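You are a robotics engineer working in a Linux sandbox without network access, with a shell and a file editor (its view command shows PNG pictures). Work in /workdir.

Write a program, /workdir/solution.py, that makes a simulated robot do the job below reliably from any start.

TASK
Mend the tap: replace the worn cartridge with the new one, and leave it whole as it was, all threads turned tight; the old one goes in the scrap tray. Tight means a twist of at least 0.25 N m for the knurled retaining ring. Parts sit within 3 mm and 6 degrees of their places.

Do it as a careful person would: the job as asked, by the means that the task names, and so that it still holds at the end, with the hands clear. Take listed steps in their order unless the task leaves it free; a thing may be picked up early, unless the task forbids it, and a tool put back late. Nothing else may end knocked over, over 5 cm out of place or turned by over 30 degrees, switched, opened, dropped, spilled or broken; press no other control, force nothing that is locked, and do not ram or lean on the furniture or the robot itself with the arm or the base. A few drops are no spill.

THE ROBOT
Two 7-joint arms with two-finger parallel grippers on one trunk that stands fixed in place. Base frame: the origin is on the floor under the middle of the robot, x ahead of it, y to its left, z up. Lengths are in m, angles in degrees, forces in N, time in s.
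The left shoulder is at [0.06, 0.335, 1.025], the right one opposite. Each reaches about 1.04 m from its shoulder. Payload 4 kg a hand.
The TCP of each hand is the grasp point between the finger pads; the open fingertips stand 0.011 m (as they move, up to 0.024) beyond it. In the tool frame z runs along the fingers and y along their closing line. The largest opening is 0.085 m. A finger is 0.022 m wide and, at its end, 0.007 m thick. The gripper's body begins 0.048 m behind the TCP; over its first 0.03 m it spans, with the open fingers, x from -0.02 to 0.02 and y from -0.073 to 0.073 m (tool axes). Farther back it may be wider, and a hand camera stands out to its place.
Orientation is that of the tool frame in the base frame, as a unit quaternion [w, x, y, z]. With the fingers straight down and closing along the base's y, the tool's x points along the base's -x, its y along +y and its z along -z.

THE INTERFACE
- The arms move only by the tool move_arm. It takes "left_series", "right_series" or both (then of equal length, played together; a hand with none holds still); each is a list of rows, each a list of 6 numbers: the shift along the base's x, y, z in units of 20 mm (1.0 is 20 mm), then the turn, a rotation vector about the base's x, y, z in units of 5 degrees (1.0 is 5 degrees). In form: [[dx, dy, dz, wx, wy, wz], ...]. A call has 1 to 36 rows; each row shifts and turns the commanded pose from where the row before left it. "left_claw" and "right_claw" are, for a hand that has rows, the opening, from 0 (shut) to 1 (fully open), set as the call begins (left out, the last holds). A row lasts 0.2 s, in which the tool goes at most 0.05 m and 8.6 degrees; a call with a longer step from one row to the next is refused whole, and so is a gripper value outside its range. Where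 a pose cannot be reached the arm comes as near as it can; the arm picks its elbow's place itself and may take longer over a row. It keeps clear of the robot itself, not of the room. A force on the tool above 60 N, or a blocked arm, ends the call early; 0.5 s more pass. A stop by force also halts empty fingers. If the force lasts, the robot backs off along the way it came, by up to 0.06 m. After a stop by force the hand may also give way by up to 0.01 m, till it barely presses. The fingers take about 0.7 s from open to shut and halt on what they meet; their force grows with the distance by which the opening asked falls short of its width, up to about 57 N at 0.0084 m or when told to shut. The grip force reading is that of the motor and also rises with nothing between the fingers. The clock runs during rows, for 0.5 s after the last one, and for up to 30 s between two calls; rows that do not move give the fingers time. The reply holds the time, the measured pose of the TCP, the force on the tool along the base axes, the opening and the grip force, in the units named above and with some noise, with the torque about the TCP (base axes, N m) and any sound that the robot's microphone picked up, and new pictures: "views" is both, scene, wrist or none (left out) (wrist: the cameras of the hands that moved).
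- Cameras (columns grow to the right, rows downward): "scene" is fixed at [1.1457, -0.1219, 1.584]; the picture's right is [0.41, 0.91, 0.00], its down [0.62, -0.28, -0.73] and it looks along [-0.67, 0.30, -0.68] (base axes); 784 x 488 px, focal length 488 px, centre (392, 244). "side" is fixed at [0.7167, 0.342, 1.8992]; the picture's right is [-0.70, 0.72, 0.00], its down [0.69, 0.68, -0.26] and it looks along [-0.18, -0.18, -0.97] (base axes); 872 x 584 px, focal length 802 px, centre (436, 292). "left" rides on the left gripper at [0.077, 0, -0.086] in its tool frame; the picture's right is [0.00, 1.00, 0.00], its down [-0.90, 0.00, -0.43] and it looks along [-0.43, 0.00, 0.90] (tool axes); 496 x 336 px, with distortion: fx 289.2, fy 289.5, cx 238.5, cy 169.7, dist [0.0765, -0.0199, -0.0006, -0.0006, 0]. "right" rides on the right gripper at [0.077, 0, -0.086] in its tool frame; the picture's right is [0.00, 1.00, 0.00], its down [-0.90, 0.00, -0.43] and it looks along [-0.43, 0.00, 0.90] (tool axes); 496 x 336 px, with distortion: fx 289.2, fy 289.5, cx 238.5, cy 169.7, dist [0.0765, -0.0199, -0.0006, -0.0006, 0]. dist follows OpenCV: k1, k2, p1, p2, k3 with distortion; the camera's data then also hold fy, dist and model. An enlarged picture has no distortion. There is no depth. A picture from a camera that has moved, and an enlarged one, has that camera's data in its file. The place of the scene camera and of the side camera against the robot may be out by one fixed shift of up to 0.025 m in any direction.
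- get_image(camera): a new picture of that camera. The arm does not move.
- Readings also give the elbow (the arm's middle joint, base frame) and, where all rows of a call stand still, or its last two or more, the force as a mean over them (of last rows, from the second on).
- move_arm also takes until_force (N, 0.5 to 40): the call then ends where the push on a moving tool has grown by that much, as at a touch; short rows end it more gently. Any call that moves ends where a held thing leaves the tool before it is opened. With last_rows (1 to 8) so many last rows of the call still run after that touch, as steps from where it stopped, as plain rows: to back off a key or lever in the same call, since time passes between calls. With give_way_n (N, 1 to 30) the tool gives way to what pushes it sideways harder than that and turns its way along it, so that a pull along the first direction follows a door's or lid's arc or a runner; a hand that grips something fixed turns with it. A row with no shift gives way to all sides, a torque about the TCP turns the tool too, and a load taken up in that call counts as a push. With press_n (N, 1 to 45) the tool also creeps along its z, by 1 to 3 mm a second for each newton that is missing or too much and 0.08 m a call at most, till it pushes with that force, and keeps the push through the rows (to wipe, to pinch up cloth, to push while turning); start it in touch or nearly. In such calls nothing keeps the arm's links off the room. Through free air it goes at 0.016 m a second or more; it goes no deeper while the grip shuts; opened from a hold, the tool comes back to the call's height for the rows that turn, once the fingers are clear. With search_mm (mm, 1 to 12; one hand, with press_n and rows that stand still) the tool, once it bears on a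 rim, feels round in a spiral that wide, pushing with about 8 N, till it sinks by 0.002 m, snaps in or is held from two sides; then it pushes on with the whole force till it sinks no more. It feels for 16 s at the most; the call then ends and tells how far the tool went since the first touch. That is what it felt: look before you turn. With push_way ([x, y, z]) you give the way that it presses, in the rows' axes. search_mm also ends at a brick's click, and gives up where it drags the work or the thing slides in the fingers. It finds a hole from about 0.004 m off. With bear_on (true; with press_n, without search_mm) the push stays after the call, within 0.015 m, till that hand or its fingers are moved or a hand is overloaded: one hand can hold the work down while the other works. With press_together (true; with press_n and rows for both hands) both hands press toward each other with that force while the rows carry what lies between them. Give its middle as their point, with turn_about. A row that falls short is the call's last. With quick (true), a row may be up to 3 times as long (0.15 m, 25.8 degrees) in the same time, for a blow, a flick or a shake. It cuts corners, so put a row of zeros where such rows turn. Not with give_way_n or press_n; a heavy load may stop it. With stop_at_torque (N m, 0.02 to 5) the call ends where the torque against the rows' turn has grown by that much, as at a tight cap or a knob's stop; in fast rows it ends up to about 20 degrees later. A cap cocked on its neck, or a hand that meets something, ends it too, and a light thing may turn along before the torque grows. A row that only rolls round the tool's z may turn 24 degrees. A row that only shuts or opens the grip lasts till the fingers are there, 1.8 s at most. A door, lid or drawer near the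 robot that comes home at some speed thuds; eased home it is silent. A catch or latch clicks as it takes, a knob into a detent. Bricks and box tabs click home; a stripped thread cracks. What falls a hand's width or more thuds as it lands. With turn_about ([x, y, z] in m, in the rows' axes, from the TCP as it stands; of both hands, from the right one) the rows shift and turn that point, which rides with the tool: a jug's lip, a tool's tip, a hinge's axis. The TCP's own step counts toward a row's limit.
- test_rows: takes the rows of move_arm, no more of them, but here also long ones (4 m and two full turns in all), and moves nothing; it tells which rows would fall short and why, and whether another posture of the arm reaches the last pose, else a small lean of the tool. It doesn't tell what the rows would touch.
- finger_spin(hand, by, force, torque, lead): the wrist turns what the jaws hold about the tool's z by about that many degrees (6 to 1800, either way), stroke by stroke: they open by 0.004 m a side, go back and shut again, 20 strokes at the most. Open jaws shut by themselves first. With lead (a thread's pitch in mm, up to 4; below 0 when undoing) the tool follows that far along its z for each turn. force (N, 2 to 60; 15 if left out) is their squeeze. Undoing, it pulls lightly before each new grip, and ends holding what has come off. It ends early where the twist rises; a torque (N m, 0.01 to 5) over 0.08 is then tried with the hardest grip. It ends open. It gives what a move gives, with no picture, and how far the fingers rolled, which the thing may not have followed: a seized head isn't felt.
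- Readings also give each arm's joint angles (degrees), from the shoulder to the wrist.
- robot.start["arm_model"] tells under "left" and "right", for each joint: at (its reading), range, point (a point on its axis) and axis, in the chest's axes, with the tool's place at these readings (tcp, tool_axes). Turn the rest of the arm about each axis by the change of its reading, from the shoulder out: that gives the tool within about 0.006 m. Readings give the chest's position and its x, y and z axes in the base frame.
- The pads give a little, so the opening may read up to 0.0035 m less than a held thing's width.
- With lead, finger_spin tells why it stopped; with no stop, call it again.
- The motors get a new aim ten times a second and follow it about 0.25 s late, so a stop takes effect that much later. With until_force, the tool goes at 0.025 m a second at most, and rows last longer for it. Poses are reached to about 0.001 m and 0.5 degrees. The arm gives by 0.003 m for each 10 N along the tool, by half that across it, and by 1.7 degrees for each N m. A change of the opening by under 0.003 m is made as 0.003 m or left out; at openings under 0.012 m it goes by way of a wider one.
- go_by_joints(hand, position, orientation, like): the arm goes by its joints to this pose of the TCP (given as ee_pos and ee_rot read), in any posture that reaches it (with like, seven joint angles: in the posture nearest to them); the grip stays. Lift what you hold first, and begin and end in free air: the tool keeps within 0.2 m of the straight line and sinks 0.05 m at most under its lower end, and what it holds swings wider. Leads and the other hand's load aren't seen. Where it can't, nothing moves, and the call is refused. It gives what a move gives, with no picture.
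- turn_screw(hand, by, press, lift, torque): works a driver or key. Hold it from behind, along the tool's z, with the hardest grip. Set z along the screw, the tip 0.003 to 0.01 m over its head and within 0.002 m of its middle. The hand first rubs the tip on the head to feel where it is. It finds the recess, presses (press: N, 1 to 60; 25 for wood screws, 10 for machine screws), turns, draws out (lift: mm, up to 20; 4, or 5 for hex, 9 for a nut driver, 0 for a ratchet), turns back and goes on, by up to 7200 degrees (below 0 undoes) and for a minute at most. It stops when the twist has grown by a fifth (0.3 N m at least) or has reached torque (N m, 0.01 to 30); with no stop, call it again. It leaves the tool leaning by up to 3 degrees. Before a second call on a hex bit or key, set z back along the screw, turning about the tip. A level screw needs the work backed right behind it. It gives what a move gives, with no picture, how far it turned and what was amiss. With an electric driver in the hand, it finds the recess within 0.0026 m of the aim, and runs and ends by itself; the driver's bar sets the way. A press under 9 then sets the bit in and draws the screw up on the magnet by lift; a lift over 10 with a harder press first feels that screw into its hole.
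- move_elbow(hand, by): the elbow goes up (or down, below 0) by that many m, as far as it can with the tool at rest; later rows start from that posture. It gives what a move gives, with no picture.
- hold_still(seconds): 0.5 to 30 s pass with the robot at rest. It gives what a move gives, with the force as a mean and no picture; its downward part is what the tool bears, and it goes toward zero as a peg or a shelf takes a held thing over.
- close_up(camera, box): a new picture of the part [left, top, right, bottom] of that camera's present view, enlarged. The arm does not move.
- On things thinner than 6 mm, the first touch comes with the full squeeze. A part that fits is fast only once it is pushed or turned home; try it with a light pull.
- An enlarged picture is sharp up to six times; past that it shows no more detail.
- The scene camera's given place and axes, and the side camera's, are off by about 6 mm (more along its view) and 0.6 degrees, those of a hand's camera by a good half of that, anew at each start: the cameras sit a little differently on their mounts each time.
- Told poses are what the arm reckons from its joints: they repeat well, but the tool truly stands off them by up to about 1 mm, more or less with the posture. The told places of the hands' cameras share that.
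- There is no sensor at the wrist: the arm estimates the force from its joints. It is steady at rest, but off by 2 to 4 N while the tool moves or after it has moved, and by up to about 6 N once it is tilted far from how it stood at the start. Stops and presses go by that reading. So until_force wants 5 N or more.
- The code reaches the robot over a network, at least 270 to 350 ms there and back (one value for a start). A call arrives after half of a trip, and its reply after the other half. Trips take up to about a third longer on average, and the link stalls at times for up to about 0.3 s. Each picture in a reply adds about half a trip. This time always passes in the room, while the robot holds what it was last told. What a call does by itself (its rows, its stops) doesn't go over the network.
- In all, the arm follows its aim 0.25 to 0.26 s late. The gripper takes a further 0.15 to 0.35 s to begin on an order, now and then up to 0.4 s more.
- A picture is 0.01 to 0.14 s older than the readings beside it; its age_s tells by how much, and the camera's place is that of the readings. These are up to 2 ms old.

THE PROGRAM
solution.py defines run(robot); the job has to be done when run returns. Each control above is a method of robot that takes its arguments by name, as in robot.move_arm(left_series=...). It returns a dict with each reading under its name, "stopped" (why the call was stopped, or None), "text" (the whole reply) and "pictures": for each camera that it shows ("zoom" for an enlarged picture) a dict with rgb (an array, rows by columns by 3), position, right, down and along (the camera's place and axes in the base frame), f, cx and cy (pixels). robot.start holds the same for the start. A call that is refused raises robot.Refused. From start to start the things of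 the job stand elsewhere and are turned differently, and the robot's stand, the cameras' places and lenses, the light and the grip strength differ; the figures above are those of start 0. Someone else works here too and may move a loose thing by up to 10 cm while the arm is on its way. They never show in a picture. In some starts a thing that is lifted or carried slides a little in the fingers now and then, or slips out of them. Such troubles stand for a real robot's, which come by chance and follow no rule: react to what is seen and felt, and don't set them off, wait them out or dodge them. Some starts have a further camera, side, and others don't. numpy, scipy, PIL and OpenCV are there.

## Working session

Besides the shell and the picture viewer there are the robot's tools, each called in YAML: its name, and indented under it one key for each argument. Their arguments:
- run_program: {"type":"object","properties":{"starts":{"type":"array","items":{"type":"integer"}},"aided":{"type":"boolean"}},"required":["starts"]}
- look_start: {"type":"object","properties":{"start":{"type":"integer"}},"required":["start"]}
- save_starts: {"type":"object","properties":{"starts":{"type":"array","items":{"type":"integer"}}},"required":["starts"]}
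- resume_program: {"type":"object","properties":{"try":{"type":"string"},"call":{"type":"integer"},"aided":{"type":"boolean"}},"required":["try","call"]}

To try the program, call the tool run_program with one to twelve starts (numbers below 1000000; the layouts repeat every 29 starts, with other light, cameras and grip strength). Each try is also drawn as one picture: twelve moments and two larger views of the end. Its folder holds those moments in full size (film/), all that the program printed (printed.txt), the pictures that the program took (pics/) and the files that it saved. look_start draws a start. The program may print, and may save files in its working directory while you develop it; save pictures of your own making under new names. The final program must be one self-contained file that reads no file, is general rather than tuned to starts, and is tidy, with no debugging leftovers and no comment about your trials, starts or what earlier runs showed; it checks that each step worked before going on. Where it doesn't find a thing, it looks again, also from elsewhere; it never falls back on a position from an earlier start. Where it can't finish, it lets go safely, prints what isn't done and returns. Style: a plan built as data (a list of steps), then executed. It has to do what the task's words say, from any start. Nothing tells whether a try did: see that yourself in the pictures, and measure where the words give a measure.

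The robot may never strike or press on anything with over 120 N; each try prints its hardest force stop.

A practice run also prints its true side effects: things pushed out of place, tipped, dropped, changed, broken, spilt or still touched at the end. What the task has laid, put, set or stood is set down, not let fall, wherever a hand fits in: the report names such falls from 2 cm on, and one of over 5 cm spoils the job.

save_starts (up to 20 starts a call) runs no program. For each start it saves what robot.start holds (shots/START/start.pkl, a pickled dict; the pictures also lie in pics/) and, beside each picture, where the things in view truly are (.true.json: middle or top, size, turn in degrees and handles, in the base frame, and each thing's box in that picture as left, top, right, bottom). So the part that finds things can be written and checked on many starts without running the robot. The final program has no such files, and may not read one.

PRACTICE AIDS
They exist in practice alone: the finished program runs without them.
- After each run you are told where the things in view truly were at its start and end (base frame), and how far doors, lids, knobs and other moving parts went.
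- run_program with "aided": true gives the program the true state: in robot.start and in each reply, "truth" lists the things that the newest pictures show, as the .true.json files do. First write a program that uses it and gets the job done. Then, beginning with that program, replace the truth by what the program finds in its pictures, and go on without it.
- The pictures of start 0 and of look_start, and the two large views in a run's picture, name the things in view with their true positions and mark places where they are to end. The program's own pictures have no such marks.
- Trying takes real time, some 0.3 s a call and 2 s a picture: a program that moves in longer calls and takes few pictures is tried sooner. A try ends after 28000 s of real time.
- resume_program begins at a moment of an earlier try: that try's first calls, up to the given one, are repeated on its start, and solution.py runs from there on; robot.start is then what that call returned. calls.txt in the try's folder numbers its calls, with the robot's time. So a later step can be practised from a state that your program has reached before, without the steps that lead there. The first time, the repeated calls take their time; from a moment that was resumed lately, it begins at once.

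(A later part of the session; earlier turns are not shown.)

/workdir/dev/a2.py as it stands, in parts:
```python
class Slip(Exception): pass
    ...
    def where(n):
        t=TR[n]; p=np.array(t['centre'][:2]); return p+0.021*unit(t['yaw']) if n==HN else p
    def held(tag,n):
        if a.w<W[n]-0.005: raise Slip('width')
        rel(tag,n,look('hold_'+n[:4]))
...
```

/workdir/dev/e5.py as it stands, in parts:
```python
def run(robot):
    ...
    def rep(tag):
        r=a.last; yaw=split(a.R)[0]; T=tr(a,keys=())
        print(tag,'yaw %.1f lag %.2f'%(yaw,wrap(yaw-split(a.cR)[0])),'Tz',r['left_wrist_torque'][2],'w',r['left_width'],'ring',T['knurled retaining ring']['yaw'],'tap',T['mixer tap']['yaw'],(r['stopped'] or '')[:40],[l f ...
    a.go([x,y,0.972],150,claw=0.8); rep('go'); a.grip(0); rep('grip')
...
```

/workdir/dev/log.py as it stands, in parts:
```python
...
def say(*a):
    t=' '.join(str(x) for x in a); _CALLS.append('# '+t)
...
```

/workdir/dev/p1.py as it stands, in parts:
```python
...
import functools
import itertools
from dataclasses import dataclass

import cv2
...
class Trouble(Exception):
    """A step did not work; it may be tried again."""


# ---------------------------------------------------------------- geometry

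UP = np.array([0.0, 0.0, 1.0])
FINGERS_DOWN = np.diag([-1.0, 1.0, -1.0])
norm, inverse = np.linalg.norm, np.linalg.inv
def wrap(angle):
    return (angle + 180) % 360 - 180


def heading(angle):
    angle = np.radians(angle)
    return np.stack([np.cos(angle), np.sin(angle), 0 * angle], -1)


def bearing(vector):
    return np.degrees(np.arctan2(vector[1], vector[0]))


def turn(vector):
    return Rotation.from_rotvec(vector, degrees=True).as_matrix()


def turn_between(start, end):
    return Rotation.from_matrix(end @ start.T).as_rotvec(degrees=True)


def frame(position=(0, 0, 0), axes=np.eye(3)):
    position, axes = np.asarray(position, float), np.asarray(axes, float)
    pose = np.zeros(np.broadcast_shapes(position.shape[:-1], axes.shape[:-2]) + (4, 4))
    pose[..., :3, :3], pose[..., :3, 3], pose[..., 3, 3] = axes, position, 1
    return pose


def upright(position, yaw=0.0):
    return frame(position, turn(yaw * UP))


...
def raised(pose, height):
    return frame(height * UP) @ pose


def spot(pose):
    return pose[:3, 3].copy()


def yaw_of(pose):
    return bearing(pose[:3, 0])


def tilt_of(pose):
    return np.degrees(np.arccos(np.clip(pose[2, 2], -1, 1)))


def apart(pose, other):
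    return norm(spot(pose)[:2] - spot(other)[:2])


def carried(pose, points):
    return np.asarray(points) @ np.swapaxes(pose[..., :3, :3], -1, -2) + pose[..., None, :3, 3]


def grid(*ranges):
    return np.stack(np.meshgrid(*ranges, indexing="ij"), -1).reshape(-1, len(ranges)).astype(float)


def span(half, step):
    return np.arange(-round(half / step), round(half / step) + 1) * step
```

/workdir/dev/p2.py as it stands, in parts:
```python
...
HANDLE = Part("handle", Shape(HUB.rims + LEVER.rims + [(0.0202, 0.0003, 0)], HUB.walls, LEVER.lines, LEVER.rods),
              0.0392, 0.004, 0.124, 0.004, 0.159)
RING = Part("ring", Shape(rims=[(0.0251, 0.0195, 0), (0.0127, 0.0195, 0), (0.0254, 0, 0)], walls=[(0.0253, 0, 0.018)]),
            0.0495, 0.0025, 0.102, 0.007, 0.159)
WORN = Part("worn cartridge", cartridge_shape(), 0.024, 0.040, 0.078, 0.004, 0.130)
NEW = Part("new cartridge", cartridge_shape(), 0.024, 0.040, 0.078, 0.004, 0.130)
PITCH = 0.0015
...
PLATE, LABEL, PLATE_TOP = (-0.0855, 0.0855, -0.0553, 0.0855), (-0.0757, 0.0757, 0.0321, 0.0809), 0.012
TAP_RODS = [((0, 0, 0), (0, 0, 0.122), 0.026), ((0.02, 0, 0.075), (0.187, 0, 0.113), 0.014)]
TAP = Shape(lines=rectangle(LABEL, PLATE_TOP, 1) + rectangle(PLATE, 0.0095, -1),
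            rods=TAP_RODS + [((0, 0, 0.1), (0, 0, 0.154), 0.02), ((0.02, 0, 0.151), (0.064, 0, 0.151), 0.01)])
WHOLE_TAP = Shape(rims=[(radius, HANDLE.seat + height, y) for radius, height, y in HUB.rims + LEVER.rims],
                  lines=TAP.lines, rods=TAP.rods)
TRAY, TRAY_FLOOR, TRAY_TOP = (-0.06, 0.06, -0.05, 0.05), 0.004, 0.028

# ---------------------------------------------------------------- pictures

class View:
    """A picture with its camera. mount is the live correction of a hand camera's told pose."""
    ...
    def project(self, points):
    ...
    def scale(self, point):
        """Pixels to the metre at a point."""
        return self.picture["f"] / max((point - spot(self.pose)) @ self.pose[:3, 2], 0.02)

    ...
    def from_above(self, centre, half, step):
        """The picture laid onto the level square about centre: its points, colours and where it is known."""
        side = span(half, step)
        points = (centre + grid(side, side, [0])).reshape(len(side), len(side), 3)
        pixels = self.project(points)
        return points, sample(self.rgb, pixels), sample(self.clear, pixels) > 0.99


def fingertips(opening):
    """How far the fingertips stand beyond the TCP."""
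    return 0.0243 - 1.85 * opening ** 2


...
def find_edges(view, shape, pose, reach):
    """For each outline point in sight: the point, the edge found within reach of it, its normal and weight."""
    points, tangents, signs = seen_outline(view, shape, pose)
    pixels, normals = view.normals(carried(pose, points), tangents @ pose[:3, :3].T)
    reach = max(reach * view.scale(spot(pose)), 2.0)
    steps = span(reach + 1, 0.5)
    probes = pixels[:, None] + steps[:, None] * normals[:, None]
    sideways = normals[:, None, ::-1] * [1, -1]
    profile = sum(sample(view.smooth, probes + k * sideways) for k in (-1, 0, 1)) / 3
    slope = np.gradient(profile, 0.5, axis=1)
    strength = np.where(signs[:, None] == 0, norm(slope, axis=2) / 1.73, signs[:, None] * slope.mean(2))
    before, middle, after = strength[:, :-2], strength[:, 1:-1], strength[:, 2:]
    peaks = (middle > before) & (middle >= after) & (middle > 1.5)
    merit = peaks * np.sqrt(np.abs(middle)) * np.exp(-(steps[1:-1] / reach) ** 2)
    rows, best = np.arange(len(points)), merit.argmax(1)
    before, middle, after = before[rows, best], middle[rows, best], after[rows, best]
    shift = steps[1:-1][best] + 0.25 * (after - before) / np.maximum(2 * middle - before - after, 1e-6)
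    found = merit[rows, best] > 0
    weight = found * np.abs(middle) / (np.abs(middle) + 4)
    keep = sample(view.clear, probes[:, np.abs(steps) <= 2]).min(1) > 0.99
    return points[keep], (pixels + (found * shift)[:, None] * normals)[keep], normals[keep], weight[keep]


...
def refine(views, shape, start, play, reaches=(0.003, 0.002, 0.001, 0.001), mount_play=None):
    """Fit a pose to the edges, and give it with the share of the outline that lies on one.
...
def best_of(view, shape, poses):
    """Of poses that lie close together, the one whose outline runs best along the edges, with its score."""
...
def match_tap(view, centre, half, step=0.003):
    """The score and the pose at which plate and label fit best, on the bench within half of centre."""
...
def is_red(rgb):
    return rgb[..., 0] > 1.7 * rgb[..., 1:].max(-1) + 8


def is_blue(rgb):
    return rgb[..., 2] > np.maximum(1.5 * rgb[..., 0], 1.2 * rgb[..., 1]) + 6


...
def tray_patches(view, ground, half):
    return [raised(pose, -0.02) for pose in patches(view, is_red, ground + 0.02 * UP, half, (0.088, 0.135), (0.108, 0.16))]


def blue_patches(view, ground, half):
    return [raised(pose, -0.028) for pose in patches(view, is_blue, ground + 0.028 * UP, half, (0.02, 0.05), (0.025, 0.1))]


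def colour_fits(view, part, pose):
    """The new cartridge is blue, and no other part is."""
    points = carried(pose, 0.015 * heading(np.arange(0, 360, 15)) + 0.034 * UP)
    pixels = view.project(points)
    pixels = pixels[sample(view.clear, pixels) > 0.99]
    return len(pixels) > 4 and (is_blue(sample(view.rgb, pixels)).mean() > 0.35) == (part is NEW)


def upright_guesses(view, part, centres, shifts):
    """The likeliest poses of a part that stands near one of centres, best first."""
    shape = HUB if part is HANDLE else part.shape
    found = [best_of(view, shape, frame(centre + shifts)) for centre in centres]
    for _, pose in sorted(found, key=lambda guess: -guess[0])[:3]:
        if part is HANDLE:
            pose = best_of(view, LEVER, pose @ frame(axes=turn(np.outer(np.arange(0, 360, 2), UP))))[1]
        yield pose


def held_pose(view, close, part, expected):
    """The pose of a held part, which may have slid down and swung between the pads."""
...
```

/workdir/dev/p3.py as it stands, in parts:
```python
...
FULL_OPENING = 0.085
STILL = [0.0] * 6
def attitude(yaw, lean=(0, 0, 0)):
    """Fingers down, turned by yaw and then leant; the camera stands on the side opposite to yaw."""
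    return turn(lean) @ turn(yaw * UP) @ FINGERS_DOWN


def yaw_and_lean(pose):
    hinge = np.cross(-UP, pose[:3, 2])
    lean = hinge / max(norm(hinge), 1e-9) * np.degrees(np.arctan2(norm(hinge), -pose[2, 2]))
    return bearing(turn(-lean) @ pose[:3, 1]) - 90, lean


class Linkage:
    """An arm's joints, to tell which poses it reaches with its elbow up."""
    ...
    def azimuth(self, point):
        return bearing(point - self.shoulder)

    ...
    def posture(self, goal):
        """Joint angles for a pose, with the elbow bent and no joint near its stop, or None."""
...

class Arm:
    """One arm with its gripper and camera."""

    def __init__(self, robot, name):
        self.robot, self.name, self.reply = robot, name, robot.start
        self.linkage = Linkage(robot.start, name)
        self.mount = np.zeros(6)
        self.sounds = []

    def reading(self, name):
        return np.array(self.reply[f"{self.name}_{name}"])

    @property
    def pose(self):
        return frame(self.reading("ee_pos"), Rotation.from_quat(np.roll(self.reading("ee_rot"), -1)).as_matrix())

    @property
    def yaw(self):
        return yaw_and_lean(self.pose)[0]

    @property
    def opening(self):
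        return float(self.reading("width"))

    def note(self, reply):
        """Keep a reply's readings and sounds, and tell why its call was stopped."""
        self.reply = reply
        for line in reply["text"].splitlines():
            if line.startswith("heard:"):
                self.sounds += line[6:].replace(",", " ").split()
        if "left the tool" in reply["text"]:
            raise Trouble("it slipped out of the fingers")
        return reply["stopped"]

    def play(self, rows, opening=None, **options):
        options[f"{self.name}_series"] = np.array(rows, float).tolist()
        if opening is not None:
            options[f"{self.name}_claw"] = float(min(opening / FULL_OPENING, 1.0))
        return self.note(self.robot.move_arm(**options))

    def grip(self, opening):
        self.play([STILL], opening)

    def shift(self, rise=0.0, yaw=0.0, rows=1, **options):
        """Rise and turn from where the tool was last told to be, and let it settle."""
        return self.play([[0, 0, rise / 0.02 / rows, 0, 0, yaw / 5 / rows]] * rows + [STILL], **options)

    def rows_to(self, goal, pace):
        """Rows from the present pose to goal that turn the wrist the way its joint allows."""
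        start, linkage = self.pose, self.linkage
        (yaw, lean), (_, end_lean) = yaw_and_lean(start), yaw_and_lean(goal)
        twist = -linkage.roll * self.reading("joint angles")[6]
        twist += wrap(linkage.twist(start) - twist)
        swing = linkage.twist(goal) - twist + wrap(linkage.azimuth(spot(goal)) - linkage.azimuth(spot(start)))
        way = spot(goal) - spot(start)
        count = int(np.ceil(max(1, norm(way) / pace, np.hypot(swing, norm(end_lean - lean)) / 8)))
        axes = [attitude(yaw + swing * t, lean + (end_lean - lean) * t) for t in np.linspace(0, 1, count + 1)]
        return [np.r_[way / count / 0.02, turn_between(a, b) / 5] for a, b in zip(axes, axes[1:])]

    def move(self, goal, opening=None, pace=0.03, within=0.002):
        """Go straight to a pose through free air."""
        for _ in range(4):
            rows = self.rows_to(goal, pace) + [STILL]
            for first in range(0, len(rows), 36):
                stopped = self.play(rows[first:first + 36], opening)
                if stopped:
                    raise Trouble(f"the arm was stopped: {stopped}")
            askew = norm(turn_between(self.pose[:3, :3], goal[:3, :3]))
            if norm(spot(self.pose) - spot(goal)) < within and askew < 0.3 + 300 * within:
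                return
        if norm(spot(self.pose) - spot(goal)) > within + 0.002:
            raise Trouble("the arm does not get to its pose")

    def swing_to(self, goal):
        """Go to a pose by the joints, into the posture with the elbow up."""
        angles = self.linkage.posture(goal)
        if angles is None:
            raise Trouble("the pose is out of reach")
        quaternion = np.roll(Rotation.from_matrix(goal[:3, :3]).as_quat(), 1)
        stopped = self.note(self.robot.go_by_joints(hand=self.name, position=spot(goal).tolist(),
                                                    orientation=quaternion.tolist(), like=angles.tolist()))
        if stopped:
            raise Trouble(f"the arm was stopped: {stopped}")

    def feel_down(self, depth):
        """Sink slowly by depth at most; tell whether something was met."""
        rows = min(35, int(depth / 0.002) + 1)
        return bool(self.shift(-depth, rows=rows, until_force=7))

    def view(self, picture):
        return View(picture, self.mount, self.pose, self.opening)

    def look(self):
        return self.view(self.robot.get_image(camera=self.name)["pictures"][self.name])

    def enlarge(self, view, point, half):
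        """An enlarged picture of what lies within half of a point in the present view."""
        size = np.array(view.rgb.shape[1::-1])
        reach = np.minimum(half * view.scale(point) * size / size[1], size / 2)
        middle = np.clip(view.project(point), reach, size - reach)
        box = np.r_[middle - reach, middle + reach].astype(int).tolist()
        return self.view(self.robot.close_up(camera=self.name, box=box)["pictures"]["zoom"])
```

```bash
cd /workdir; python - <<'E'
s=open('dev/p3.py').read()
a=s.index('class Arm:')
s=s[:a]+'''class Arm:
    """One arm with its gripper and camera. aim is the pose that it was last told to take."""

    def __init__(self, robot, name):
        self.robot, self.name, self.reply = robot, name, robot.start
        self.linkage = Linkage(robot.start, name)
        self.aim = self.pose
        self.mount = np.zeros(6)
        self.sounds = []

    def reading(self, name):
        return np.array(self.reply[f"{self.name}_{name}"])

    @property
    def pose(self):
        return frame(self.reading("ee_pos"), Rotation.from_quat(np.roll(self.reading("ee_rot"), -1)).as_matrix())

    @property
    def opening(self):
        return float(self.reading("width"))

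    def note(self, reply, aim=None):
        """Keep a reply's readings and sounds, and tell why its call was stopped."""
        self.reply = reply
        self.aim = self.pose if aim is None or reply["stopped"] else aim
        for line in reply["text"].splitlines():
            if line.startswith("heard:"):
                self.sounds += re.findall("snap|pop", line)
        if "left the tool" in reply["text"]:
            raise Slip("it slipped out of the fingers")
        return reply["stopped"]

    def play(self, rows, opening=None, **options):
        rows, aim = np.array(rows, float), self.aim
        for row in rows:
            aim = frame(spot(aim) + 0.02 * row[:3], turn(5 * row[3:]) @ aim[:3, :3])
        options[f"{self.name}_series"] = rows.tolist()
        if opening is not None:
            options[f"{self.name}_claw"] = float(min(opening / FULL_OPENING, 1.0))
        return self.note(self.robot.move_arm(**options), None if "press_n" in options else aim)

    def grip(self, opening):
        self.play([STILL], opening)

    def shift(self, rise=0.0, yaw=0.0, rows=1, **options):
        """Rise and turn from the present aim, and let the tool settle."""
        return self.play([[0, 0, rise / 0.02 / rows, 0, 0, yaw / 5 / rows]] * rows + [STILL], **options)

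    def spin(self, **options):
        return self.note(self.robot.finger_spin(hand=self.name, **options))

    def go(self, goal, pace, opening=None, **options):
        """Play the rows to goal, turning the wrist the way its joint allows; tell why they were stopped."""
        start, linkage = self.aim, self.linkage
        (yaw, lean), (_, end_lean) = yaw_and_lean(start), yaw_and_lean(goal)
        twist = -linkage.roll * self.reading("joint angles")[6]
        twist += wrap(linkage.twist(start) - twist)
        swing = linkage.twist(goal) - twist + wrap(linkage.azimuth(spot(goal)) - linkage.azimuth(spot(start)))
        way = spot(goal) - spot(start)
        count = int(np.ceil(max(1, norm(way) / pace, np.hypot(swing, norm(end_lean - lean)) / 8)))
        axes = [attitude(yaw + swing * t, lean + (end_lean - lean) * t) for t in np.linspace(0, 1, count + 1)]
        rows = [np.r_[way / count / 0.02, turn_between(a, b) / 5] for a, b in zip(axes, axes[1:])] + [STILL]
        for first in range(0, len(rows), 36):
            stopped = self.play(rows[first:first + 36], opening, **options)
            if stopped:
                return stopped
        return None

    def move(self, goal, opening=None, pace=0.03):
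        """Go straight to a pose through free air."""
        for _ in range(3):
            stopped = self.go(goal, pace, opening)
            if stopped:
                raise Trouble(f"the arm was stopped: {stopped}")
            if norm(spot(self.pose) - spot(goal)) < 0.002 and norm(turn_between(self.pose[:3, :3], goal[:3, :3])) < 1.2:
                return
            self.aim = self.pose
        if norm(spot(self.pose) - spot(goal)) > 0.004:
            raise Trouble("the arm does not get to its pose")

    def feel_to(self, goal, pace=0.002):
        """Go slowly toward a pose; tell whether something was met on the way."""
        return bool(self.go(goal, pace, until_force=7))

    def swing_to(self, goal):
        """Go to a pose by the joints, into the posture with the elbow up."""
        angles = self.linkage.posture(goal)
        if angles is None:
            raise Trouble("the pose is out of reach")
        quaternion = np.roll(Rotation.from_matrix(goal[:3, :3]).as_quat(), 1)
        stopped = self.note(self.robot.go_by_joints(hand=self.name, position=spot(goal).tolist(),
                                                    orientation=quaternion.tolist(), like=angles.tolist()))
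        if stopped:
            raise Trouble(f"the arm was stopped: {stopped}")

    def rest(self):
        """Stand the hand high at its own side, with the camera toward the work."""
        side = np.sign(self.linkage.shoulder[1])
        self.swing_to(frame([0.30, 0.50 * side, 1.24], leant(-55 * side, -20)))

    def view(self, picture):
        return View(picture, self.mount, self.pose, self.opening)

    def look(self):
        return self.view(self.robot.get_image(camera=self.name)["pictures"][self.name])

    def enlarge(self, view, point, half):
        """An enlarged picture of what lies within half of a point in the present view."""
        size = np.array(view.rgb.shape[1::-1])
        reach = np.clip(half * view.scale(point) * size / size[1], size / 12, size / 2)
        middle = np.clip(view.project(point), reach, size - reach)
        box = np.r_[middle - reach, middle + reach].astype(int).tolist()
        return self.view(self.robot.close_up(camera=self.name, box=box)["pictures"]["zoom"])
'''
s=s.replace('''def yaw_and_lean(''','''def leant(yaw, lean):
    """The attitude at a yaw, leant about the closing line so that the fingers point to the camera's side."""
    return attitude(yaw, lean * heading(yaw + 90))


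def yaw_and_lean(''')
open('dev/p3.py','w').write(s)
s=open('dev/p1.py').read()
s=s.replace("import itertools\n","import itertools\nimport re\n").replace('''may be tried again."""
''','''may be tried again."""


class Slip(Trouble):
    """The held part has left the fingers."""
''')
open('dev/p1.py','w').write(s)
s=open('dev/p2.py').read()
s=s.replace('''def upright_guesses(''','''def merit(view, shape, start, play, reaches=(0.002, 0.001, 0.001)):
    """Fit a pose, and rate it by both the place and the direction of the edges."""
    pose, share = refine([view], shape, start, np.array(play), reaches)
    return (share + best_of(view, shape, pose[None])[0]) / 2, pose


def upright_guesses(''')
s=s.replace("    merit = peaks * np.sqrt","    worth = peaks * np.sqrt").replace("merit.argmax(1)","worth.argmax(1)").replace("merit[rows, best]","worth[rows, best]")
open('dev/p2.py','w').write(s)
E
cat > dev/p4.py <<'E'


# ---------------------------------------------------------------- room on the bench

class Ground:
    """A map of where the bench is bare wood, round the tap."""
    HALF, STEP = 0.42, 0.004

    def __init__(self, tap, views):
        self.centre = spot(tap)
        maps = [view.from_above(self.centre, self.HALF, self.STEP) for view in views]
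        self.points = maps[0][0]
        local = carried(inverse(tap), self.points)
        self.border = inside(local, widened(PLATE, 0.035)) & ~inside(local, widened(PLATE, 0.012))
        self.hue = np.median(np.concatenate([self.hue_of(rgb[known & self.border]) for _, rgb, known in maps]), 0)
        self.bare = np.zeros(self.border.shape, bool)
        for view in views:
            self.add(view)

    @staticmethod
    def hue_of(rgb):
        return np.log((rgb[..., ::2] + 5) / (rgb[..., 1:2] + 5))

    def add(self, view):
        _, rgb, known = view.from_above(self.centre, self.HALF, self.STEP)
        red, blue = np.moveaxis(self.hue_of(rgb) - self.hue, -1, 0)
        wood = (red > -0.09) & (red < 0.17) & (blue > -0.22) & (blue < 0.10) & (rgb[..., 0] > 70)
        self.bare = (self.bare | known & wood) & ~(known & (is_red(rgb) | is_blue(rgb)))
        bare = 1 - cv2.morphologyEx(1 - self.bare.astype(np.uint8), cv2.MORPH_OPEN, np.ones((2, 2)))
        labels = cv2.connectedComponents(bare)[1]
        bare &= np.isin(labels, labels[self.border])
        self.distance = cv2.distanceTransform(np.pad(bare, 1), cv2.DIST_L2, 5)[1:-1, 1:-1] * self.STEP

    def room(self, points):
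        """How far it is from each point to the nearest thing on the bench, or to its edge."""
        cells = np.round((points - self.points[0, 0])[..., :2] / self.STEP).astype(int)
        return self.distance[tuple(np.moveaxis(np.clip(cells, 0, len(self.distance) - 1), -1, 0))]


def hand_balls(opening):
    """Middles and radii of balls that wrap the fingers, knuckles, body and camera, in tool axes."""
    half = [(0, opening / 2 + 0.005, 0.010, 0.012), (0, opening / 2 + 0.014, -0.018, 0.018), (0, 0.055, -0.055, 0.022),
            (0, 0, -0.09, 0.045), (0, 0, -0.15, 0.048), (0.08, 0.02, -0.095, 0.028)]
    balls = np.array([(x, side * y, z, radius) for x, y, z, radius in half for side in (-1, 1)])
    return balls[:, :3], balls[:, 3]


def distance_to_rod(points, start, end):
    share = np.clip((points - start) @ (end - start) / norm(end - start) ** 2, 0, 1)
    return norm(points - start - share[..., None] * (end - start), axis=-1)


def grasp_pose(part, pose, yaw, lean):
    """The tool's pose that takes an upright part with the ends of the pads."""
    axes, angle = leant(yaw, lean), np.radians(abs(lean))
    pad = spot(pose) + (part.tips + 0.007 * np.cos(angle) + 0.011 * np.sin(angle)) * UP
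    return frame(pad - (fingertips(part.width) - 0.007) * axes[:, 2], axes)


def backed_off(tool, distance):
    return tool @ frame(-distance * UP)


# ---------------------------------------------------------------- the job

BENCH_GUESS = 0.85  # only to find the tap; its true height is measured there
TRAVEL = 0.215  # the TCP's height over the bench between places
PLAY = 0.022  # how much wider than a part the fingers open
MOUNT_PLAY = np.array([0.003, 0.003, 0.003, 0.35, 0.35, 0.35])


class Job:
    """What is known of the work, and the moves and looks that the steps are made of."""

    def __init__(self, robot):
        self.robot = robot
        self.arms = [Arm(robot, name) for name in ("left", "right")]
        self.arm = self.tap = self.tray = self.ground = None
        self.bench = BENCH_GUESS
        self.poses = {}
        self.held = self.in_hand = None

    # ---- getting about

    def outward(self, pose):
        """The yaw at which the wrist is in the middle of its range, over a pose."""
        return self.arm.linkage.azimuth(spot(pose)) + 180

    def reaches(self, *poses):
        linkage = self.arm.linkage
        return all(abs(linkage.twist(pose)) < 145 and linkage.posture(pose) is not None for pose in poses)

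    def leaning(self, point, axes, place):
        """The first pose place(axes) that is within reach, with the tool leant ever more outward."""
        hinge = heading(self.arm.linkage.azimuth(point) - 90)
        for lean in [*range(0, 52, 4), -8, -16]:
            pose = place(turn(lean * hinge) @ axes)
            if self.arm.linkage.posture(pose) is not None:
                return pose
        raise Trouble("the place is out of reach")

    def overhead(self, tool):
        point = np.r_[spot(tool)[:2], self.bench + TRAVEL]
        return self.leaning(point, tool[:3, :3], lambda axes: frame(point, axes))

    def facing(self, point, yaw, height=TRAVEL, lean=0):
        """A pose at a height over the bench, with the fingers pointing at a point."""
        drop = self.bench + height - point[2]
        return self.leaning(point, leant(yaw, lean), lambda axes: frame(point + axes[:, 2] * drop / axes[2, 2], axes))

    def rise(self):
        """Go up to the height of travel, at first without turning the tool."""
        arm = self.arm
        short = self.bench + TRAVEL - arm.pose[2, 3]
        if short > 0.01:
            arm.move(raised(arm.aim, min(short, 0.055)), pace=0.012)
        if short > 0.065:
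            arm.move(self.overhead(arm.aim))

    def travel(self, tool, opening=None):
        self.rise()
        self.arm.move(tool, opening)
        if self.held is not None and self.arm.opening < self.held.width - 0.008:
            raise Slip("the fingers are empty")

    def clearance(self, tools, part):
        """How far the hand stays from other things on its way down to each of these poses."""
        middles, radii = hand_balls(part.width + PLAY)
        balls = carried(tools, middles)
        rods = [(self.tap, rod) for rod in TAP_RODS]
        rods += [(pose, rod) for other, pose in self.poses.items() if other is not part for rod in other.shape.rods]
        gaps = np.where(balls[..., 2] - radii < self.bench + 0.03, self.ground.room(balls), 1.0)
        for (pose, (start, end, radius)), lift in itertools.product(rods, (0, 0.03, 0.06, 0.09)):
            gaps = np.minimum(gaps, distance_to_rod(balls + lift * UP, *carried(pose, [start, end])) - radius)
        return (gaps - radii).min(-1)

    # ---- looking

    def look_at(self, point, yaw, height=TRAVEL, lean=0):
        self.travel(self.facing(point, yaw, height, lean), None if self.held else FULL_OPENING)
        return self.arm.look()

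    def looks_round(self, pose, yaw, wide=0.13):
        """Views of a place: from above, from other sides, and then of the bench round it."""
        point, middle = np.r_[spot(pose)[:2], self.bench], self.outward(pose)
        yield self.look_at(point, yaw)
        for twist in (-70, 70):
            yield self.look_at(point, middle + twist, TRAVEL + 0.03)
        for way in range(0, 360, 90):
            aside = upright(point + wide * heading(yaw_of(self.tap) + way))
            if 0.33 < norm((spot(aside) - self.arm.linkage.shoulder)[:2]) < 0.88:
                yield self.look_at(spot(aside), self.outward(aside), TRAVEL + 0.06)

    def on_tap(self, height, yaw=None):
        return upright(carried(self.tap, [height * UP])[0], yaw_of(self.tap) if yaw is None else yaw)

    def is_on_tap(self, pose):
        return apart(pose, self.tap) < 0.012 and pose[2, 3] > self.bench + 0.06

    def track_tap(self, view, half=0.0):
        """Follow the tap, which stands loose, by its plate; tell whether that was seen."""
        start = self.tap
        if half:
            guess = match_tap(view, spot(self.tap), half)[1]
            start = frame(spot(guess), turn(wrap(yaw_of(guess) - yaw_of(start)) * UP) @ start[:3, :3])
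        pose, share = refine([view], TAP, start, np.array([0.003, 0.003, 0, 0, 0, 2]), (0.005, 0.003, 0.001, 0.001))
        if share < 0.6:
            return not half and self.track_tap(view, 0.12)
        for part, place in self.poses.items():
            if self.is_on_tap(place):
                self.poses[part] = pose @ inverse(self.tap) @ place
        self.tap = pose
        return True

    def find(self, view, part, near, half):
        """The pose of a part that stands on the tap or on the bench within half of near, or None."""
        guesses = []
        if apart(near, self.tap) < half + 0.02:
            shifts = grid(span(0.001, 0.001), span(0.001, 0.001), np.arange(0, 0.007, 0.001))
            guesses += upright_guesses(view, part, [spot(self.on_tap(part.seat))], shifts)
        centres = np.r_[spot(near)[:2], self.bench] + grid(span(half, 0.04), span(half, 0.04), [0])
        if part is WORN:
            centres += TRAY_FLOOR / 2 * UP
        guesses += upright_guesses(view, part, centres, grid(span(0.02, 0.002), span(0.02, 0.002), [0]))
        fits = [merit(view, part.shape, guess, [0.001, 0.001, 0.0007, 0, 0, 3]) for guess in guesses]
        fits = [(score, pose) for score, pose in fits if score > 0.45 and colour_fits(view, part, pose)]
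        return max(fits, key=lambda fit: fit[0])[1] if fits else None

    def locate(self, part, yaw=None):
        """Find a part again, at or round the place where it was last."""
        last = self.poses[part]
        for view in self.looks_round(last, self.outward(last) if yaw is None else yaw):
            self.ground.add(view)
            if apart(last, self.tap) < 0.05 and not self.track_tap(view):
                continue
            below = upright(spot(view.tool) - view.tool[:3, 2] * (view.tool[2, 3] - self.bench) / view.tool[2, 2])
            pose = self.find(view, part, below, 0.12)
            if pose is not None:
                self.poses[part] = pose
                return view
        raise Trouble(f"the {part.name} is not to be seen")

    def pinpoint(self, part, view):
        """Place a part exactly, from an enlargement of the present view."""
        pose = self.poses[part]
        close = self.arm.enlarge(view, carried(pose, [0.025 * UP])[0], 0.05 if part is HANDLE else 0.04)
        play = [0.0004, 0.0004, 0.003] if self.is_on_tap(pose) else [0.002, 0.002, 0.00005]
        score, pose = merit(close, part.shape, pose, play + [0, 0, 2], (0.002, 0.001, 0.0005))
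        if score < 0.4:
            raise Trouble(f"the {part.name} is not where it was seen")
        self.poses[part] = pose
        return pose

    def inspect(self, part):
        """How far a part on the tap stands over its seat."""
        pose = self.pinpoint(part, self.locate(part))
        if not self.is_on_tap(pose):
            raise Trouble(f"the {part.name} is not on the tap")
        return pose[2, 3] - self.on_tap(part.seat)[2, 3]

    def find_tray(self):
        for view in self.looks_round(self.tray, self.outward(self.tray)):
            found = tray_patches(view, spot(self.tray), 0.26)
            if found:
                self.tray = found[0]
                return view
        raise Trouble("the scrap tray is not to be seen")

    # ---- taking and letting go

    def tool_for(self, pose):
        """The tool's pose that brings the held part to a pose."""
        return pose @ inverse(self.in_hand)

    def choose_grasp(self, part):
        """The yaw and the lean of a grasp that is clear of other things and can take the part to its place."""
        pose, middle = self.poses[part], self.outward(self.poses[part])
        on_tap = self.is_on_tap(pose)
        if part is HANDLE:  # on the flats of its hub, with the lever under the camera
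            yaws = yaw_of(pose) + np.array([168.75, 191.25, 146.25, 213.75, 11.25, -11.25, 33.75, -33.75])
            costs = np.array([0, 0, 1, 1, 2, 2, 3, 3]) * 0.004
        else:
            yaws = middle + np.arange(-120, 121, 20)
            costs = np.zeros(len(yaws))
        options = [(yaw, lean, cost + 0.00005 * abs(wrap(yaw - middle)) + 0.0012 * lean)
                   for yaw, cost in zip(yaws, costs) for lean in range(0, 42, 6)]
        tools = np.array([grasp_pose(part, pose, yaw, lean) for yaw, lean, _ in options])
        gaps = np.zeros(len(tools)) if on_tap else self.clearance(tools, part)
        scores = np.minimum(gaps, 0.015) + 3 * np.minimum(gaps, 0.003) - [cost for _, _, cost in options]
        for index in np.argsort(-scores):
            (yaw, lean, _), tool = options[index], tools[index]
            goal = raised(self.tray, TRAY_FLOOR) if part is WORN else self.on_tap(part.seat)
            goal_yaw = yaw + yaw_of(goal) - yaw_of(pose) if part is HANDLE else self.outward(goal)
            there = grasp_pose(part, goal, goal_yaw, lean)
            if self.reaches(tool, raised(tool, 0.06), there, raised(there, 0.06)):
                return yaw, lean
        raise Trouble(f"the {part.name} is out of reach")

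    def approach(self, part):
        """Bring the open fingers round a part, looking at it again on the way."""
        arm = self.arm
        self.locate(part, self.choose_grasp(part)[0])
        yaw, lean = self.choose_grasp(part)
        seen = self.poses[part]
        hover = backed_off(grasp_pose(part, seen, yaw, lean), 0.06)
        self.travel(self.overhead(hover), part.width + PLAY)
        arm.move(hover)
        pose = self.pinpoint(part, arm.look())
        if part is HANDLE:
            yaw += wrap(yaw_of(pose) - yaw_of(seen))
        else:
            self.poses[part] = pose = upright(spot(pose), yaw)
        grasp = grasp_pose(part, pose, yaw, lean)
        arm.move(backed_off(grasp, 0.04))
        if arm.feel_to(grasp, 0.004) and arm.feel_to(grasp):
            raise Trouble(f"the fingers met something on their way to the {part.name}")

    def shut_on(self, part):
        self.arm.grip(0)
        if abs(self.arm.opening - part.width) > 0.003:
            raise Trouble(f"the fingers have missed the {part.name}")

    def take(self, part):
        """Have a part in the fingers, lifted clear of where it was."""
        if self.held is not part:
            self.approach(part)
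            on_tap = self.is_on_tap(self.poses[part])
            if part is RING and on_tap:
                self.unscrew()
            else:
                self.shut_on(part)
                self.in_hand = inverse(self.arm.pose) @ self.poses[part]
            self.in_hand[1, 3] = 0
            self.held = part
            if on_tap and self.arm.shift(0.03, rows=15):
                raise Trouble(f"the {part.name} does not come off")
        self.travel(self.overhead(self.arm.aim))

    def unscrew(self):
        """Undo the ring stroke by stroke, pulling lightly after each, till it comes away."""
        arm, stroke = self.arm, 200
        for _ in range(12):
            pose = self.poses[RING] = upright(spot(self.poses[RING]), self.outward(self.tap) - stroke / 2)
            arm.move(grasp_pose(RING, pose, yaw_of(pose), 0), RING.width + 0.016)
            self.shut_on(RING)
            self.in_hand, start = inverse(arm.pose) @ pose, arm.pose[2, 3]
            arm.shift(0.001)
            arm.shift(PITCH * stroke / 360, stroke, rows=12)
            arm.shift(0.002)
            if arm.pose[2, 3] - start > 0.0026:
                return
            arm.grip(RING.width + 0.016)
            self.poses[RING][2, 3] = min(pose[2, 3] + PITCH * stroke / 360, self.on_tap(RING.seat + 0.0045)[2, 3])
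        raise Trouble("the ring does not come off")

    def let_go(self):
        part, self.held = self.held, None
        self.poses[part] = self.arm.pose @ self.in_hand
        self.arm.grip(part.width + PLAY)
        self.rise()

    def set_down(self, pose, over=0.02):
        """Lower the held part till it stands at a pose, and let go of it."""
        arm, tool = self.arm, self.tool_for(pose)
        self.travel(self.overhead(tool))
        arm.move(raised(tool, 0.06))
        met = arm.feel_to(raised(tool, over), 0.005)
        for _ in range(2):
            if not met or arm.pose[2, 3] > tool[2, 3] + 0.003:
                met = arm.feel_to(raised(tool, -0.01))
        if not met or arm.pose[2, 3] > tool[2, 3] + over:
            raise Trouble(f"the {self.held.name} does not come to rest at the right height")
        self.let_go()

    def choose_place(self):
        """A pose on bare bench for the held part, with room for the hand."""
        points = self.ground.points[::4, ::4].reshape(-1, 3)
        reach = norm((points - self.arm.linkage.shoulder)[:, :2], axis=1)
        points = points[(self.ground.room(points) > 0.032) & (reach > 0.36) & (reach < 0.69)]
        offset = yaw_of(self.arm.pose @ self.in_hand) - yaw_and_lean(self.arm.pose)[0]
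        twists = np.tile(np.arange(-120, 121, 30), len(points))
        points = np.repeat(points, 9, 0)
        if not len(points):
            raise Trouble("there is no room on the bench")
        yaws = self.arm.linkage.azimuth(points) + 180 + twists + offset
        poses = frame(points, turn(np.outer(yaws, UP)))
        tools = self.tool_for(poses)
        room = self.ground.room(points)
        if self.held is HANDLE:
            room = np.minimum(room, self.ground.room(points + 0.055 * heading(yaws)) + 0.03)
        loose = [self.tray] + [pose for part, pose in self.poses.items() if part is not self.held]
        alone = np.min([norm((points - spot(pose))[:, :2], axis=1) for pose in loose], 0)
        gaps = self.clearance(tools, self.held)
        scores = (np.minimum(room, 0.07) + np.minimum(gaps, 0.025) + 5 * np.minimum(gaps, 0.005)
                  + 0.3 * np.minimum(alone, 0.13) + 3 * np.minimum(alone, 0.075)
                  - 0.03 * norm(points - spot(self.tap), axis=1) - 0.00005 * np.abs(twists))
        for index in np.argsort(-scores)[:400]:
            if self.reaches(tools[index], raised(tools[index], 0.07)):
                return poses[index]
        raise Trouble("there is no room within reach")

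    def put_on_bench(self):
        for _ in range(3):
            pose = self.choose_place()
            self.travel(self.overhead(self.tool_for(pose)))
            room = self.ground.room(spot(pose))
            self.ground.add(self.arm.look())
            if self.ground.room(spot(pose)) > min(room - 0.008, 0.05):
                break
        self.set_down(pose)

    def recover(self, trouble):
        """Get into a state from which a step can begin again."""
        arm = self.arm
        if arm is None:
            return
        if self.held is not None and (isinstance(trouble, Slip) or arm.opening < self.held.width - 0.008):
            self.poses[self.held], self.held = upright(spot(arm.pose @ self.in_hand), yaw_of(self.poses[self.held])), None
        arm.aim = arm.pose
        if self.held is None:
            arm.play([STILL] * 4, max(arm.opening + 0.012, 0.07))
        self.rise()


# ---------------------------------------------------------------- the steps

def find_tap(job):
    """Pick out the tap from afar, then make sure of it from above with the nearer hand."""
    middle, tried = np.array([0.55, 0, job.bench]), []
    for arm in job.arms:
        arm.rest()
    views = [View(job.robot.get_image(camera="scene")["pictures"]["scene"])] + [arm.look() for arm in job.arms]
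    views += [View(picture) for name, picture in job.robot.start["pictures"].items() if name == "side"]
    guesses = [pose for _, pose in sorted((match_tap(view, middle, 0.5) for view in views), key=lambda fit: -fit[0])]
    for guess in guesses + [upright([0.52, y, job.bench]) for y in (0.12, -0.12, 0.4, -0.4)]:
        arm = min(job.arms, key=lambda arm: norm(spot(guess) - arm.linkage.shoulder))
        if any(apart(guess, other) < 0.05 for other in tried) or not 0.35 < norm((spot(guess) - arm.linkage.shoulder)[:2]) < 0.75:
            continue
        tried.append(guess)
        if job.arm not in (None, arm):
            job.arm.rest()
        job.arm = arm
        arm.swing_to(job.facing(spot(guess), job.outward(guess), 0.31))
        view = arm.look()
        pose = match_tap(view, spot(guess), 0.25)[1]
        job.tap, share = refine([view], TAP, pose, np.array([0.01, 0.01, 0.01, 0, 0, 3]), (0.008, 0.005, 0.003, 0.002))
        if share > 0.6:
            nearer = min(job.arms, key=lambda arm: norm(spot(job.tap) - arm.linkage.shoulder))
            if nearer is not arm:
                arm.rest()
                job.arm = nearer
                nearer.swing_to(job.facing(spot(job.tap), job.outward(job.tap), 0.31))
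            job.bench = job.tap[2, 3]
            return
    raise Trouble("the tap is not to be seen")


def measure_tap(job):
    """Look at the tap from all round: that gives its axis, the bench's height and how the camera truly sits."""
    arm, top, middle = job.arm, spot(job.on_tap(0.1)), job.outward(job.tap)
    views = [job.look_at(top, middle + twist, height, lean) for twist, height, lean in
             ((-120, 0.28, 12), (-85, 0.22, -14), (0, 0.25, 0), (85, 0.22, 14), (120, 0.28, -12))]
    play = np.array([0.005, 0.005, 0.005, 0, 0, 2])
    pose, _ = refine(views, TAP, job.tap, play, (0.009, 0.006, 0.004, 0.002), MOUNT_PLAY)
    pose, share = refine(views, WHOLE_TAP, pose, play + [0, 0, 0, 0.1, 0.1, 0], (0.002, 0.001, 0.001), MOUNT_PLAY)
    if share < 0.7:
        arm.mount[:] = 0
        raise Trouble("the views of the tap do not agree")
    job.tap, job.bench = pose, pose[2, 3]
    job.poses = {part: job.on_tap(part.seat) for part in (HANDLE, RING, WORN)}
    job.ground = Ground(pose, views)


def find_loose_things(job):
    """Find the new cartridge and the scrap tray, and map the bare bench on the way."""
    ground, tried = spot(job.tap), []
    job.tray = None
    job.poses.pop(NEW, None)
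    for count, view in enumerate(job.looks_round(job.tap, job.outward(job.tap), 0.24)):
        job.ground.add(view)
        if job.tray is None:
            job.tray = next(iter(tray_patches(view, ground, 0.48)), None)
        for guess in blue_patches(view, ground, 0.48):
            pose = job.find(view, NEW, guess, 0)
            if pose is not None and NEW not in job.poses:
                job.poses[NEW] = pose
    if job.tray is None or NEW not in job.poses:
        raise Trouble("the new cartridge and the scrap tray are not both to be seen")


def put_aside(job, part):
    job.take(part)
    job.put_on_bench()
    job.locate(part, yaw_and_lean(job.arm.pose)[0])
    if job.is_on_tap(job.poses[part]):
        raise Trouble(f"the {part.name} is still on the tap")


def scrap(job, part):
    job.take(part)
    job.find_tray()
    job.set_down(upright(spot(job.tray) + TRAY_FLOOR * UP, job.outward(job.tray)))
    view = job.find_tray()
    points, rgb, known = view.from_above(spot(job.tray) + 0.015 * UP, 0.07, 0.002)
    floor = inside(carried(inverse(job.tray), points), widened(TRAY, -0.012))
    if (floor & known & ~is_red(rgb)).sum() * 0.002 ** 2 < 0.0006:
        raise Trouble(f"the {part.name} is not in the tray")


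def set_on(job, part):
    """Carry a part to the tap, line it up as it lies in the fingers, and lower it into place."""
    arm = job.arm
    job.take(part)
    yaw = None if part is HANDLE else job.outward(job.tap)
    job.travel(job.overhead(job.tool_for(job.on_tap(part.free, yaw))))
    for _ in range(3):
        arm.move(job.tool_for(job.on_tap(part.free, yaw)))
        view, expected = arm.look(), arm.pose @ job.in_hand
        if not job.track_tap(view):
            raise Trouble("the tap is not to be seen")
        close = arm.enlarge(view, carried(expected, [0.025 * UP])[0], 0.045)
        pose, share = held_pose(view, close, part, expected)
        if share > 0.55:
            job.in_hand = inverse(arm.pose) @ pose
        if share <= 0.55 or tilt_of(pose) < 3:
            break
    arm.move(job.tool_for(job.on_tap(part.free, yaw)))
    seated = job.tool_for(job.on_tap(part.seat, yaw))

    def is_high():
        return arm.pose[2, 3] > seated[2, 3] + part.proud

    for _ in range(2):
        if is_high():
            arm.feel_to(raised(seated, -0.004))
    if is_high():
        arm.play([STILL] * 2, press_n=10, search_mm=5, push_way=[0, 0, -1])
    if is_high():
        raise Trouble(f"the {part.name} does not go down into its place")
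    job.let_go()
    if job.inspect(part) > part.proud:
        raise Trouble(f"the {part.name} stands too high")
    if part is HANDLE and abs(wrap(yaw_of(job.poses[part]) - yaw_of(job.tap))) > 3.5:
        raise Trouble("the lever does not point along the spout")


def grip_ring(job, height, twist):
    job.arm.move(grasp_pose(RING, job.on_tap(RING.seat + height), job.outward(job.tap) + twist, 0), RING.width + 0.016)


def screw_down(job):
    """Start the ring on its thread under a light push, and spin it down to its seat."""
    arm = job.arm
    for _ in range(4):
        height = job.poses[RING][2, 3] - job.on_tap(RING.seat)[2, 3]
        job.travel(job.overhead(grasp_pose(RING, job.tap, job.outward(job.tap) + 90, 0)), RING.width + 0.016)
        grip_ring(job, height, 90)
        if height > 0.003:
            job.shut_on(RING)
            arm.shift(yaw=-160, rows=14, press_n=8)
            arm.grip(RING.width + 0.016)
            grip_ring(job, height - 0.0005, 70)
        for _ in range(3):
            if arm.spin(by=1200, force=30, lead=1000 * PITCH, torque=0.3):
                break
        if job.inspect(RING) < 0.0015:
            return
    raise Trouble("the ring does not run down its thread")


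def tighten(job):
    """Turn the ring on by small steps till the arm's give shows about twice the twist that is asked for."""
    arm = job.arm
    job.travel(job.overhead(grasp_pose(RING, job.tap, job.outward(job.tap) + 70, 0)), RING.width + 0.016)
    for _ in range(8):
        grip_ring(job, 0, 70)
        job.shut_on(RING)

        def lag():
            return wrap(yaw_and_lean(arm.pose)[0] - yaw_and_lean(arm.aim)[0])

        trail = [(lag(), arm.reading("wrist_torque")[2], arm.opening)]
        for _ in range(30):
            arm.shift(yaw=-3)
            trail.append((lag(), arm.reading("wrist_torque")[2], arm.opening))
            if min(step[0] for step in trail[-3:]) > 0.95 or trail[-1][0] > 1.4:
                break
        y0 = yaw_and_lean(arm.pose)[0]
        arm.grip(RING.width + 0.016)
        print("tighten", np.round(np.array(trail) * [1, 1, 1000], 2).tolist()[-12:], len(trail), "spring", round(wrap(y0 - yaw_and_lean(arm.pose)[0]), 2), arm.reading("wrist_torque")[2])
        if len(trail) < 31:
            break
    else:
        raise Trouble("the ring does not come tight")
    if job.inspect(RING) > 0.0015:
        raise Trouble("the ring is tight, but not down on its seat")


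def press_home(job):
    """Press on the handle's top with shut fingers till it snaps onto the stem."""
    arm = job.arm
    top = frame(spot(job.on_tap(HANDLE.seat + 0.034 + fingertips(0))), attitude(job.outward(job.tap)))
    job.travel(job.overhead(top), 0)
    arm.move(raised(top, 0.012))
    arm.feel_to(raised(top, -0.004))
    for force in (20, 35, 45, 45):
        arm.play([STILL] * 5, press_n=force)
    job.rise()
    if job.inspect(HANDLE) > 0.002 or arm.sounds[-1:] != ["snap"]:
        raise Trouble("the handle has not snapped home")


def stand_clear(job):
    job.travel(job.facing(spot(job.tap), job.outward(job.tap), 0.33), FULL_OPENING)
    job.arm.rest()


PLAN = [
    ("find the tap", find_tap),
    ("measure the tap", measure_tap),
    ("find the new cartridge and the scrap tray", find_loose_things),
    ("pull the handle off", put_aside, HANDLE),
    ("unscrew the ring", put_aside, RING),
    ("put the worn cartridge in the scrap tray", scrap, WORN),
    ("put the new cartridge in", set_on, NEW),
    ("set the ring on", set_on, RING),
    ("screw the ring down", screw_down),
    ("tighten the ring", tighten),
    ("set the handle on", set_on, HANDLE),
    ("press the handle home", press_home),
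    ("take the hands clear", stand_clear),
]
TRIES = 5


def attempt(job, action, *details):
    """Do an action; give the trouble that it met, or None."""
    try:
        action(job, *details)
    except (Trouble, job.robot.Refused) as trouble:
        return trouble
    return None


def give_up(job):
    if job.held is not None:
        job.put_on_bench()
    stand_clear(job)


def run(robot):
    job = Job(robot)
    for index, (name, action, *details) in enumerate(PLAN):
        for _ in range(TRIES):
            trouble = attempt(job, action, *details)
            if trouble is None:
                print(f"done: {name}")
                break
            print(f"{name}: {trouble}")
            for _ in range(2):
                if attempt(job, Job.recover, trouble) is None:
                    break
        else:
            if job.ground is not None:
                attempt(job, give_up)
            print("not done: " + "; ".join(step[0] for step in PLAN[index:]))
            return
E
sed -i 's/    return np.degrees(np.arctan2(vector\[1\], vector\[0\]))/    return np.degrees(np.arctan2(vector[..., 1], vector[..., 0]))/' dev/p1.py
cat > dev/log2.py <<'E'
_NM={'handle':'mixer handle','ring':'knurled retaining ring','worn cartridge':'worn cartridge','new cartridge':'new cartridge'}
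def _tp(part):
    t=_TRUE.get(_NM[part.name])
    if t is None: return None
    p=np.array([*t['centre'][:2],t['foot_top_z'][0]])
    if part is HANDLE: p=p+0.021*heading(t['yaw'])
    return upright(p,t['yaw']+180),t['tilt']
def _cmp(part,pose):
    if pose is None: return 'None'
    t=_tp(part); s='%s tilt %.1f'%(np.round(spot(pose),4).tolist(),tilt_of(pose))
    if t: s+=' err %s true tilt %d'%(np.round((spot(pose)-spot(t[0]))*1000,1).tolist(),t[1])+(' yaw err %.1f'%wrap(yaw_of(pose)-yaw_of(t[0])) if part is HANDLE else '')
    return s
_print=print
def print(*a):
    say(*a)
    if not str(a[0]).startswith('done'): _print(*a)
def _wrap(o,n,f):
    g=getattr(o,n) if o else globals()[n]
    def w(*a,**k):
        r=g(*a,**k); f(r,*a,**k); return r
    setattr(o,n,w) if o else globals().__setitem__(n,w)
_M=[]
_wrap(None,'merit',lambda r,*a:_M.append(round(float(r[0]),2)))
def _ms():
    o=str(_M); _M.clear(); return o
_wrap(Job,'find',lambda r,j,v,part,*a:say('find',part.name,_ms(),_cmp(part,r)))
_wrap(Job,'pinpoint',lambda r,j,part,v:say('pin',part.name,_ms(),_cmp(part,r),'over seat %.1f'%(1000*(r[2,3]-j.on_tap(part.seat)[2,3])),'off axis %.1f'%(1000*apart(r,j.on_tap(part.seat)))))
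_wrap(None,'held_pose',lambda r,v,c,part,e:say('held',part.name,'q %.2f'%r[1],_cmp(part,r[0]),'vs expected',np.round((spot(r[0])-spot(e))@v.tool[:3,:3]*1000,1).tolist()))
_wrap(Job,'track_tap',lambda r,j,*a:say('tap',r,np.round(spot(j.on_tap(0.11)),4).tolist(),round(yaw_of(j.tap),1)))
_wrap(Job,'choose_grasp',lambda r,j,part:say('grasp',part.name,'twist %.0f lean %d'%(wrap(r[0]-j.outward(j.poses[part])),r[1]),'gap %.3f'%j.clearance(grasp_pose(part,j.poses[part],*r)[None],part)[0]))
def _pl(r,j):
    say('place',j.held.name,np.round(spot(inverse(j.tap)@r),3).tolist(),'room %.3f gap %.3f'%(j.ground.room(spot(r)),j.clearance(j.tool_for(r)[None],j.held)[0]))
    im=np.dstack([j.ground.bare*120,np.clip(j.ground.distance*2500,0,255),j.ground.bare*120]).astype(np.uint8); c=(spot(r)-j.ground.points[0,0])/j.ground.STEP
    cv2.circle(im,(int(c[1]),int(c[0])),6,(0,0,255)); cv2.imwrite('my_ground_%s.png'%j.held.name,im)
_wrap(Job,'choose_place',_pl)
_at=attempt
def attempt(job,action,*d):
    _TAG[0]=action.__name__+(' '+d[0].name if d and isinstance(d[0],Part) else ''); say('STEP',_TAG[0]); r=_at(job,action,*d)
    if action.__name__=='measure_tap':
        t=_TRUE.get('knurled retaining ring'); say('mount',np.round(job.arm.mount*[1e3,1e3,1e3,1,1,1],2).tolist(),'tap',np.round(spot(job.on_tap(0.112)),4).tolist(),'tilt %.2f'%tilt_of(job.tap),t and t['centre'])
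    if job.ground is not None:
        _pk.dump(dict(mount=job.arm.mount,tap=job.tap,tray=job.tray,poses={p.name:x for p,x in job.poses.items()},arm=job.arm.name),open('state.pkl','wb'))
    return r
E
cat > dev/mk.sh <<'E'
#!/bin/sh
cd /workdir
if [ "$1" = final ]; then cat dev/p1.py dev/p2.py dev/p3.py dev/p4.py > solution.py
else cat dev/p1.py dev/p2.py dev/p3.py dev/p4.py $1 dev/log.py dev/log2.py > solution.py; fi
python -c "import solution" && python -m pyflakes solution.py 2>/dev/null | head
E
chmod +x dev/mk.sh; dev/mk.sh
```

```text
(no output)
```

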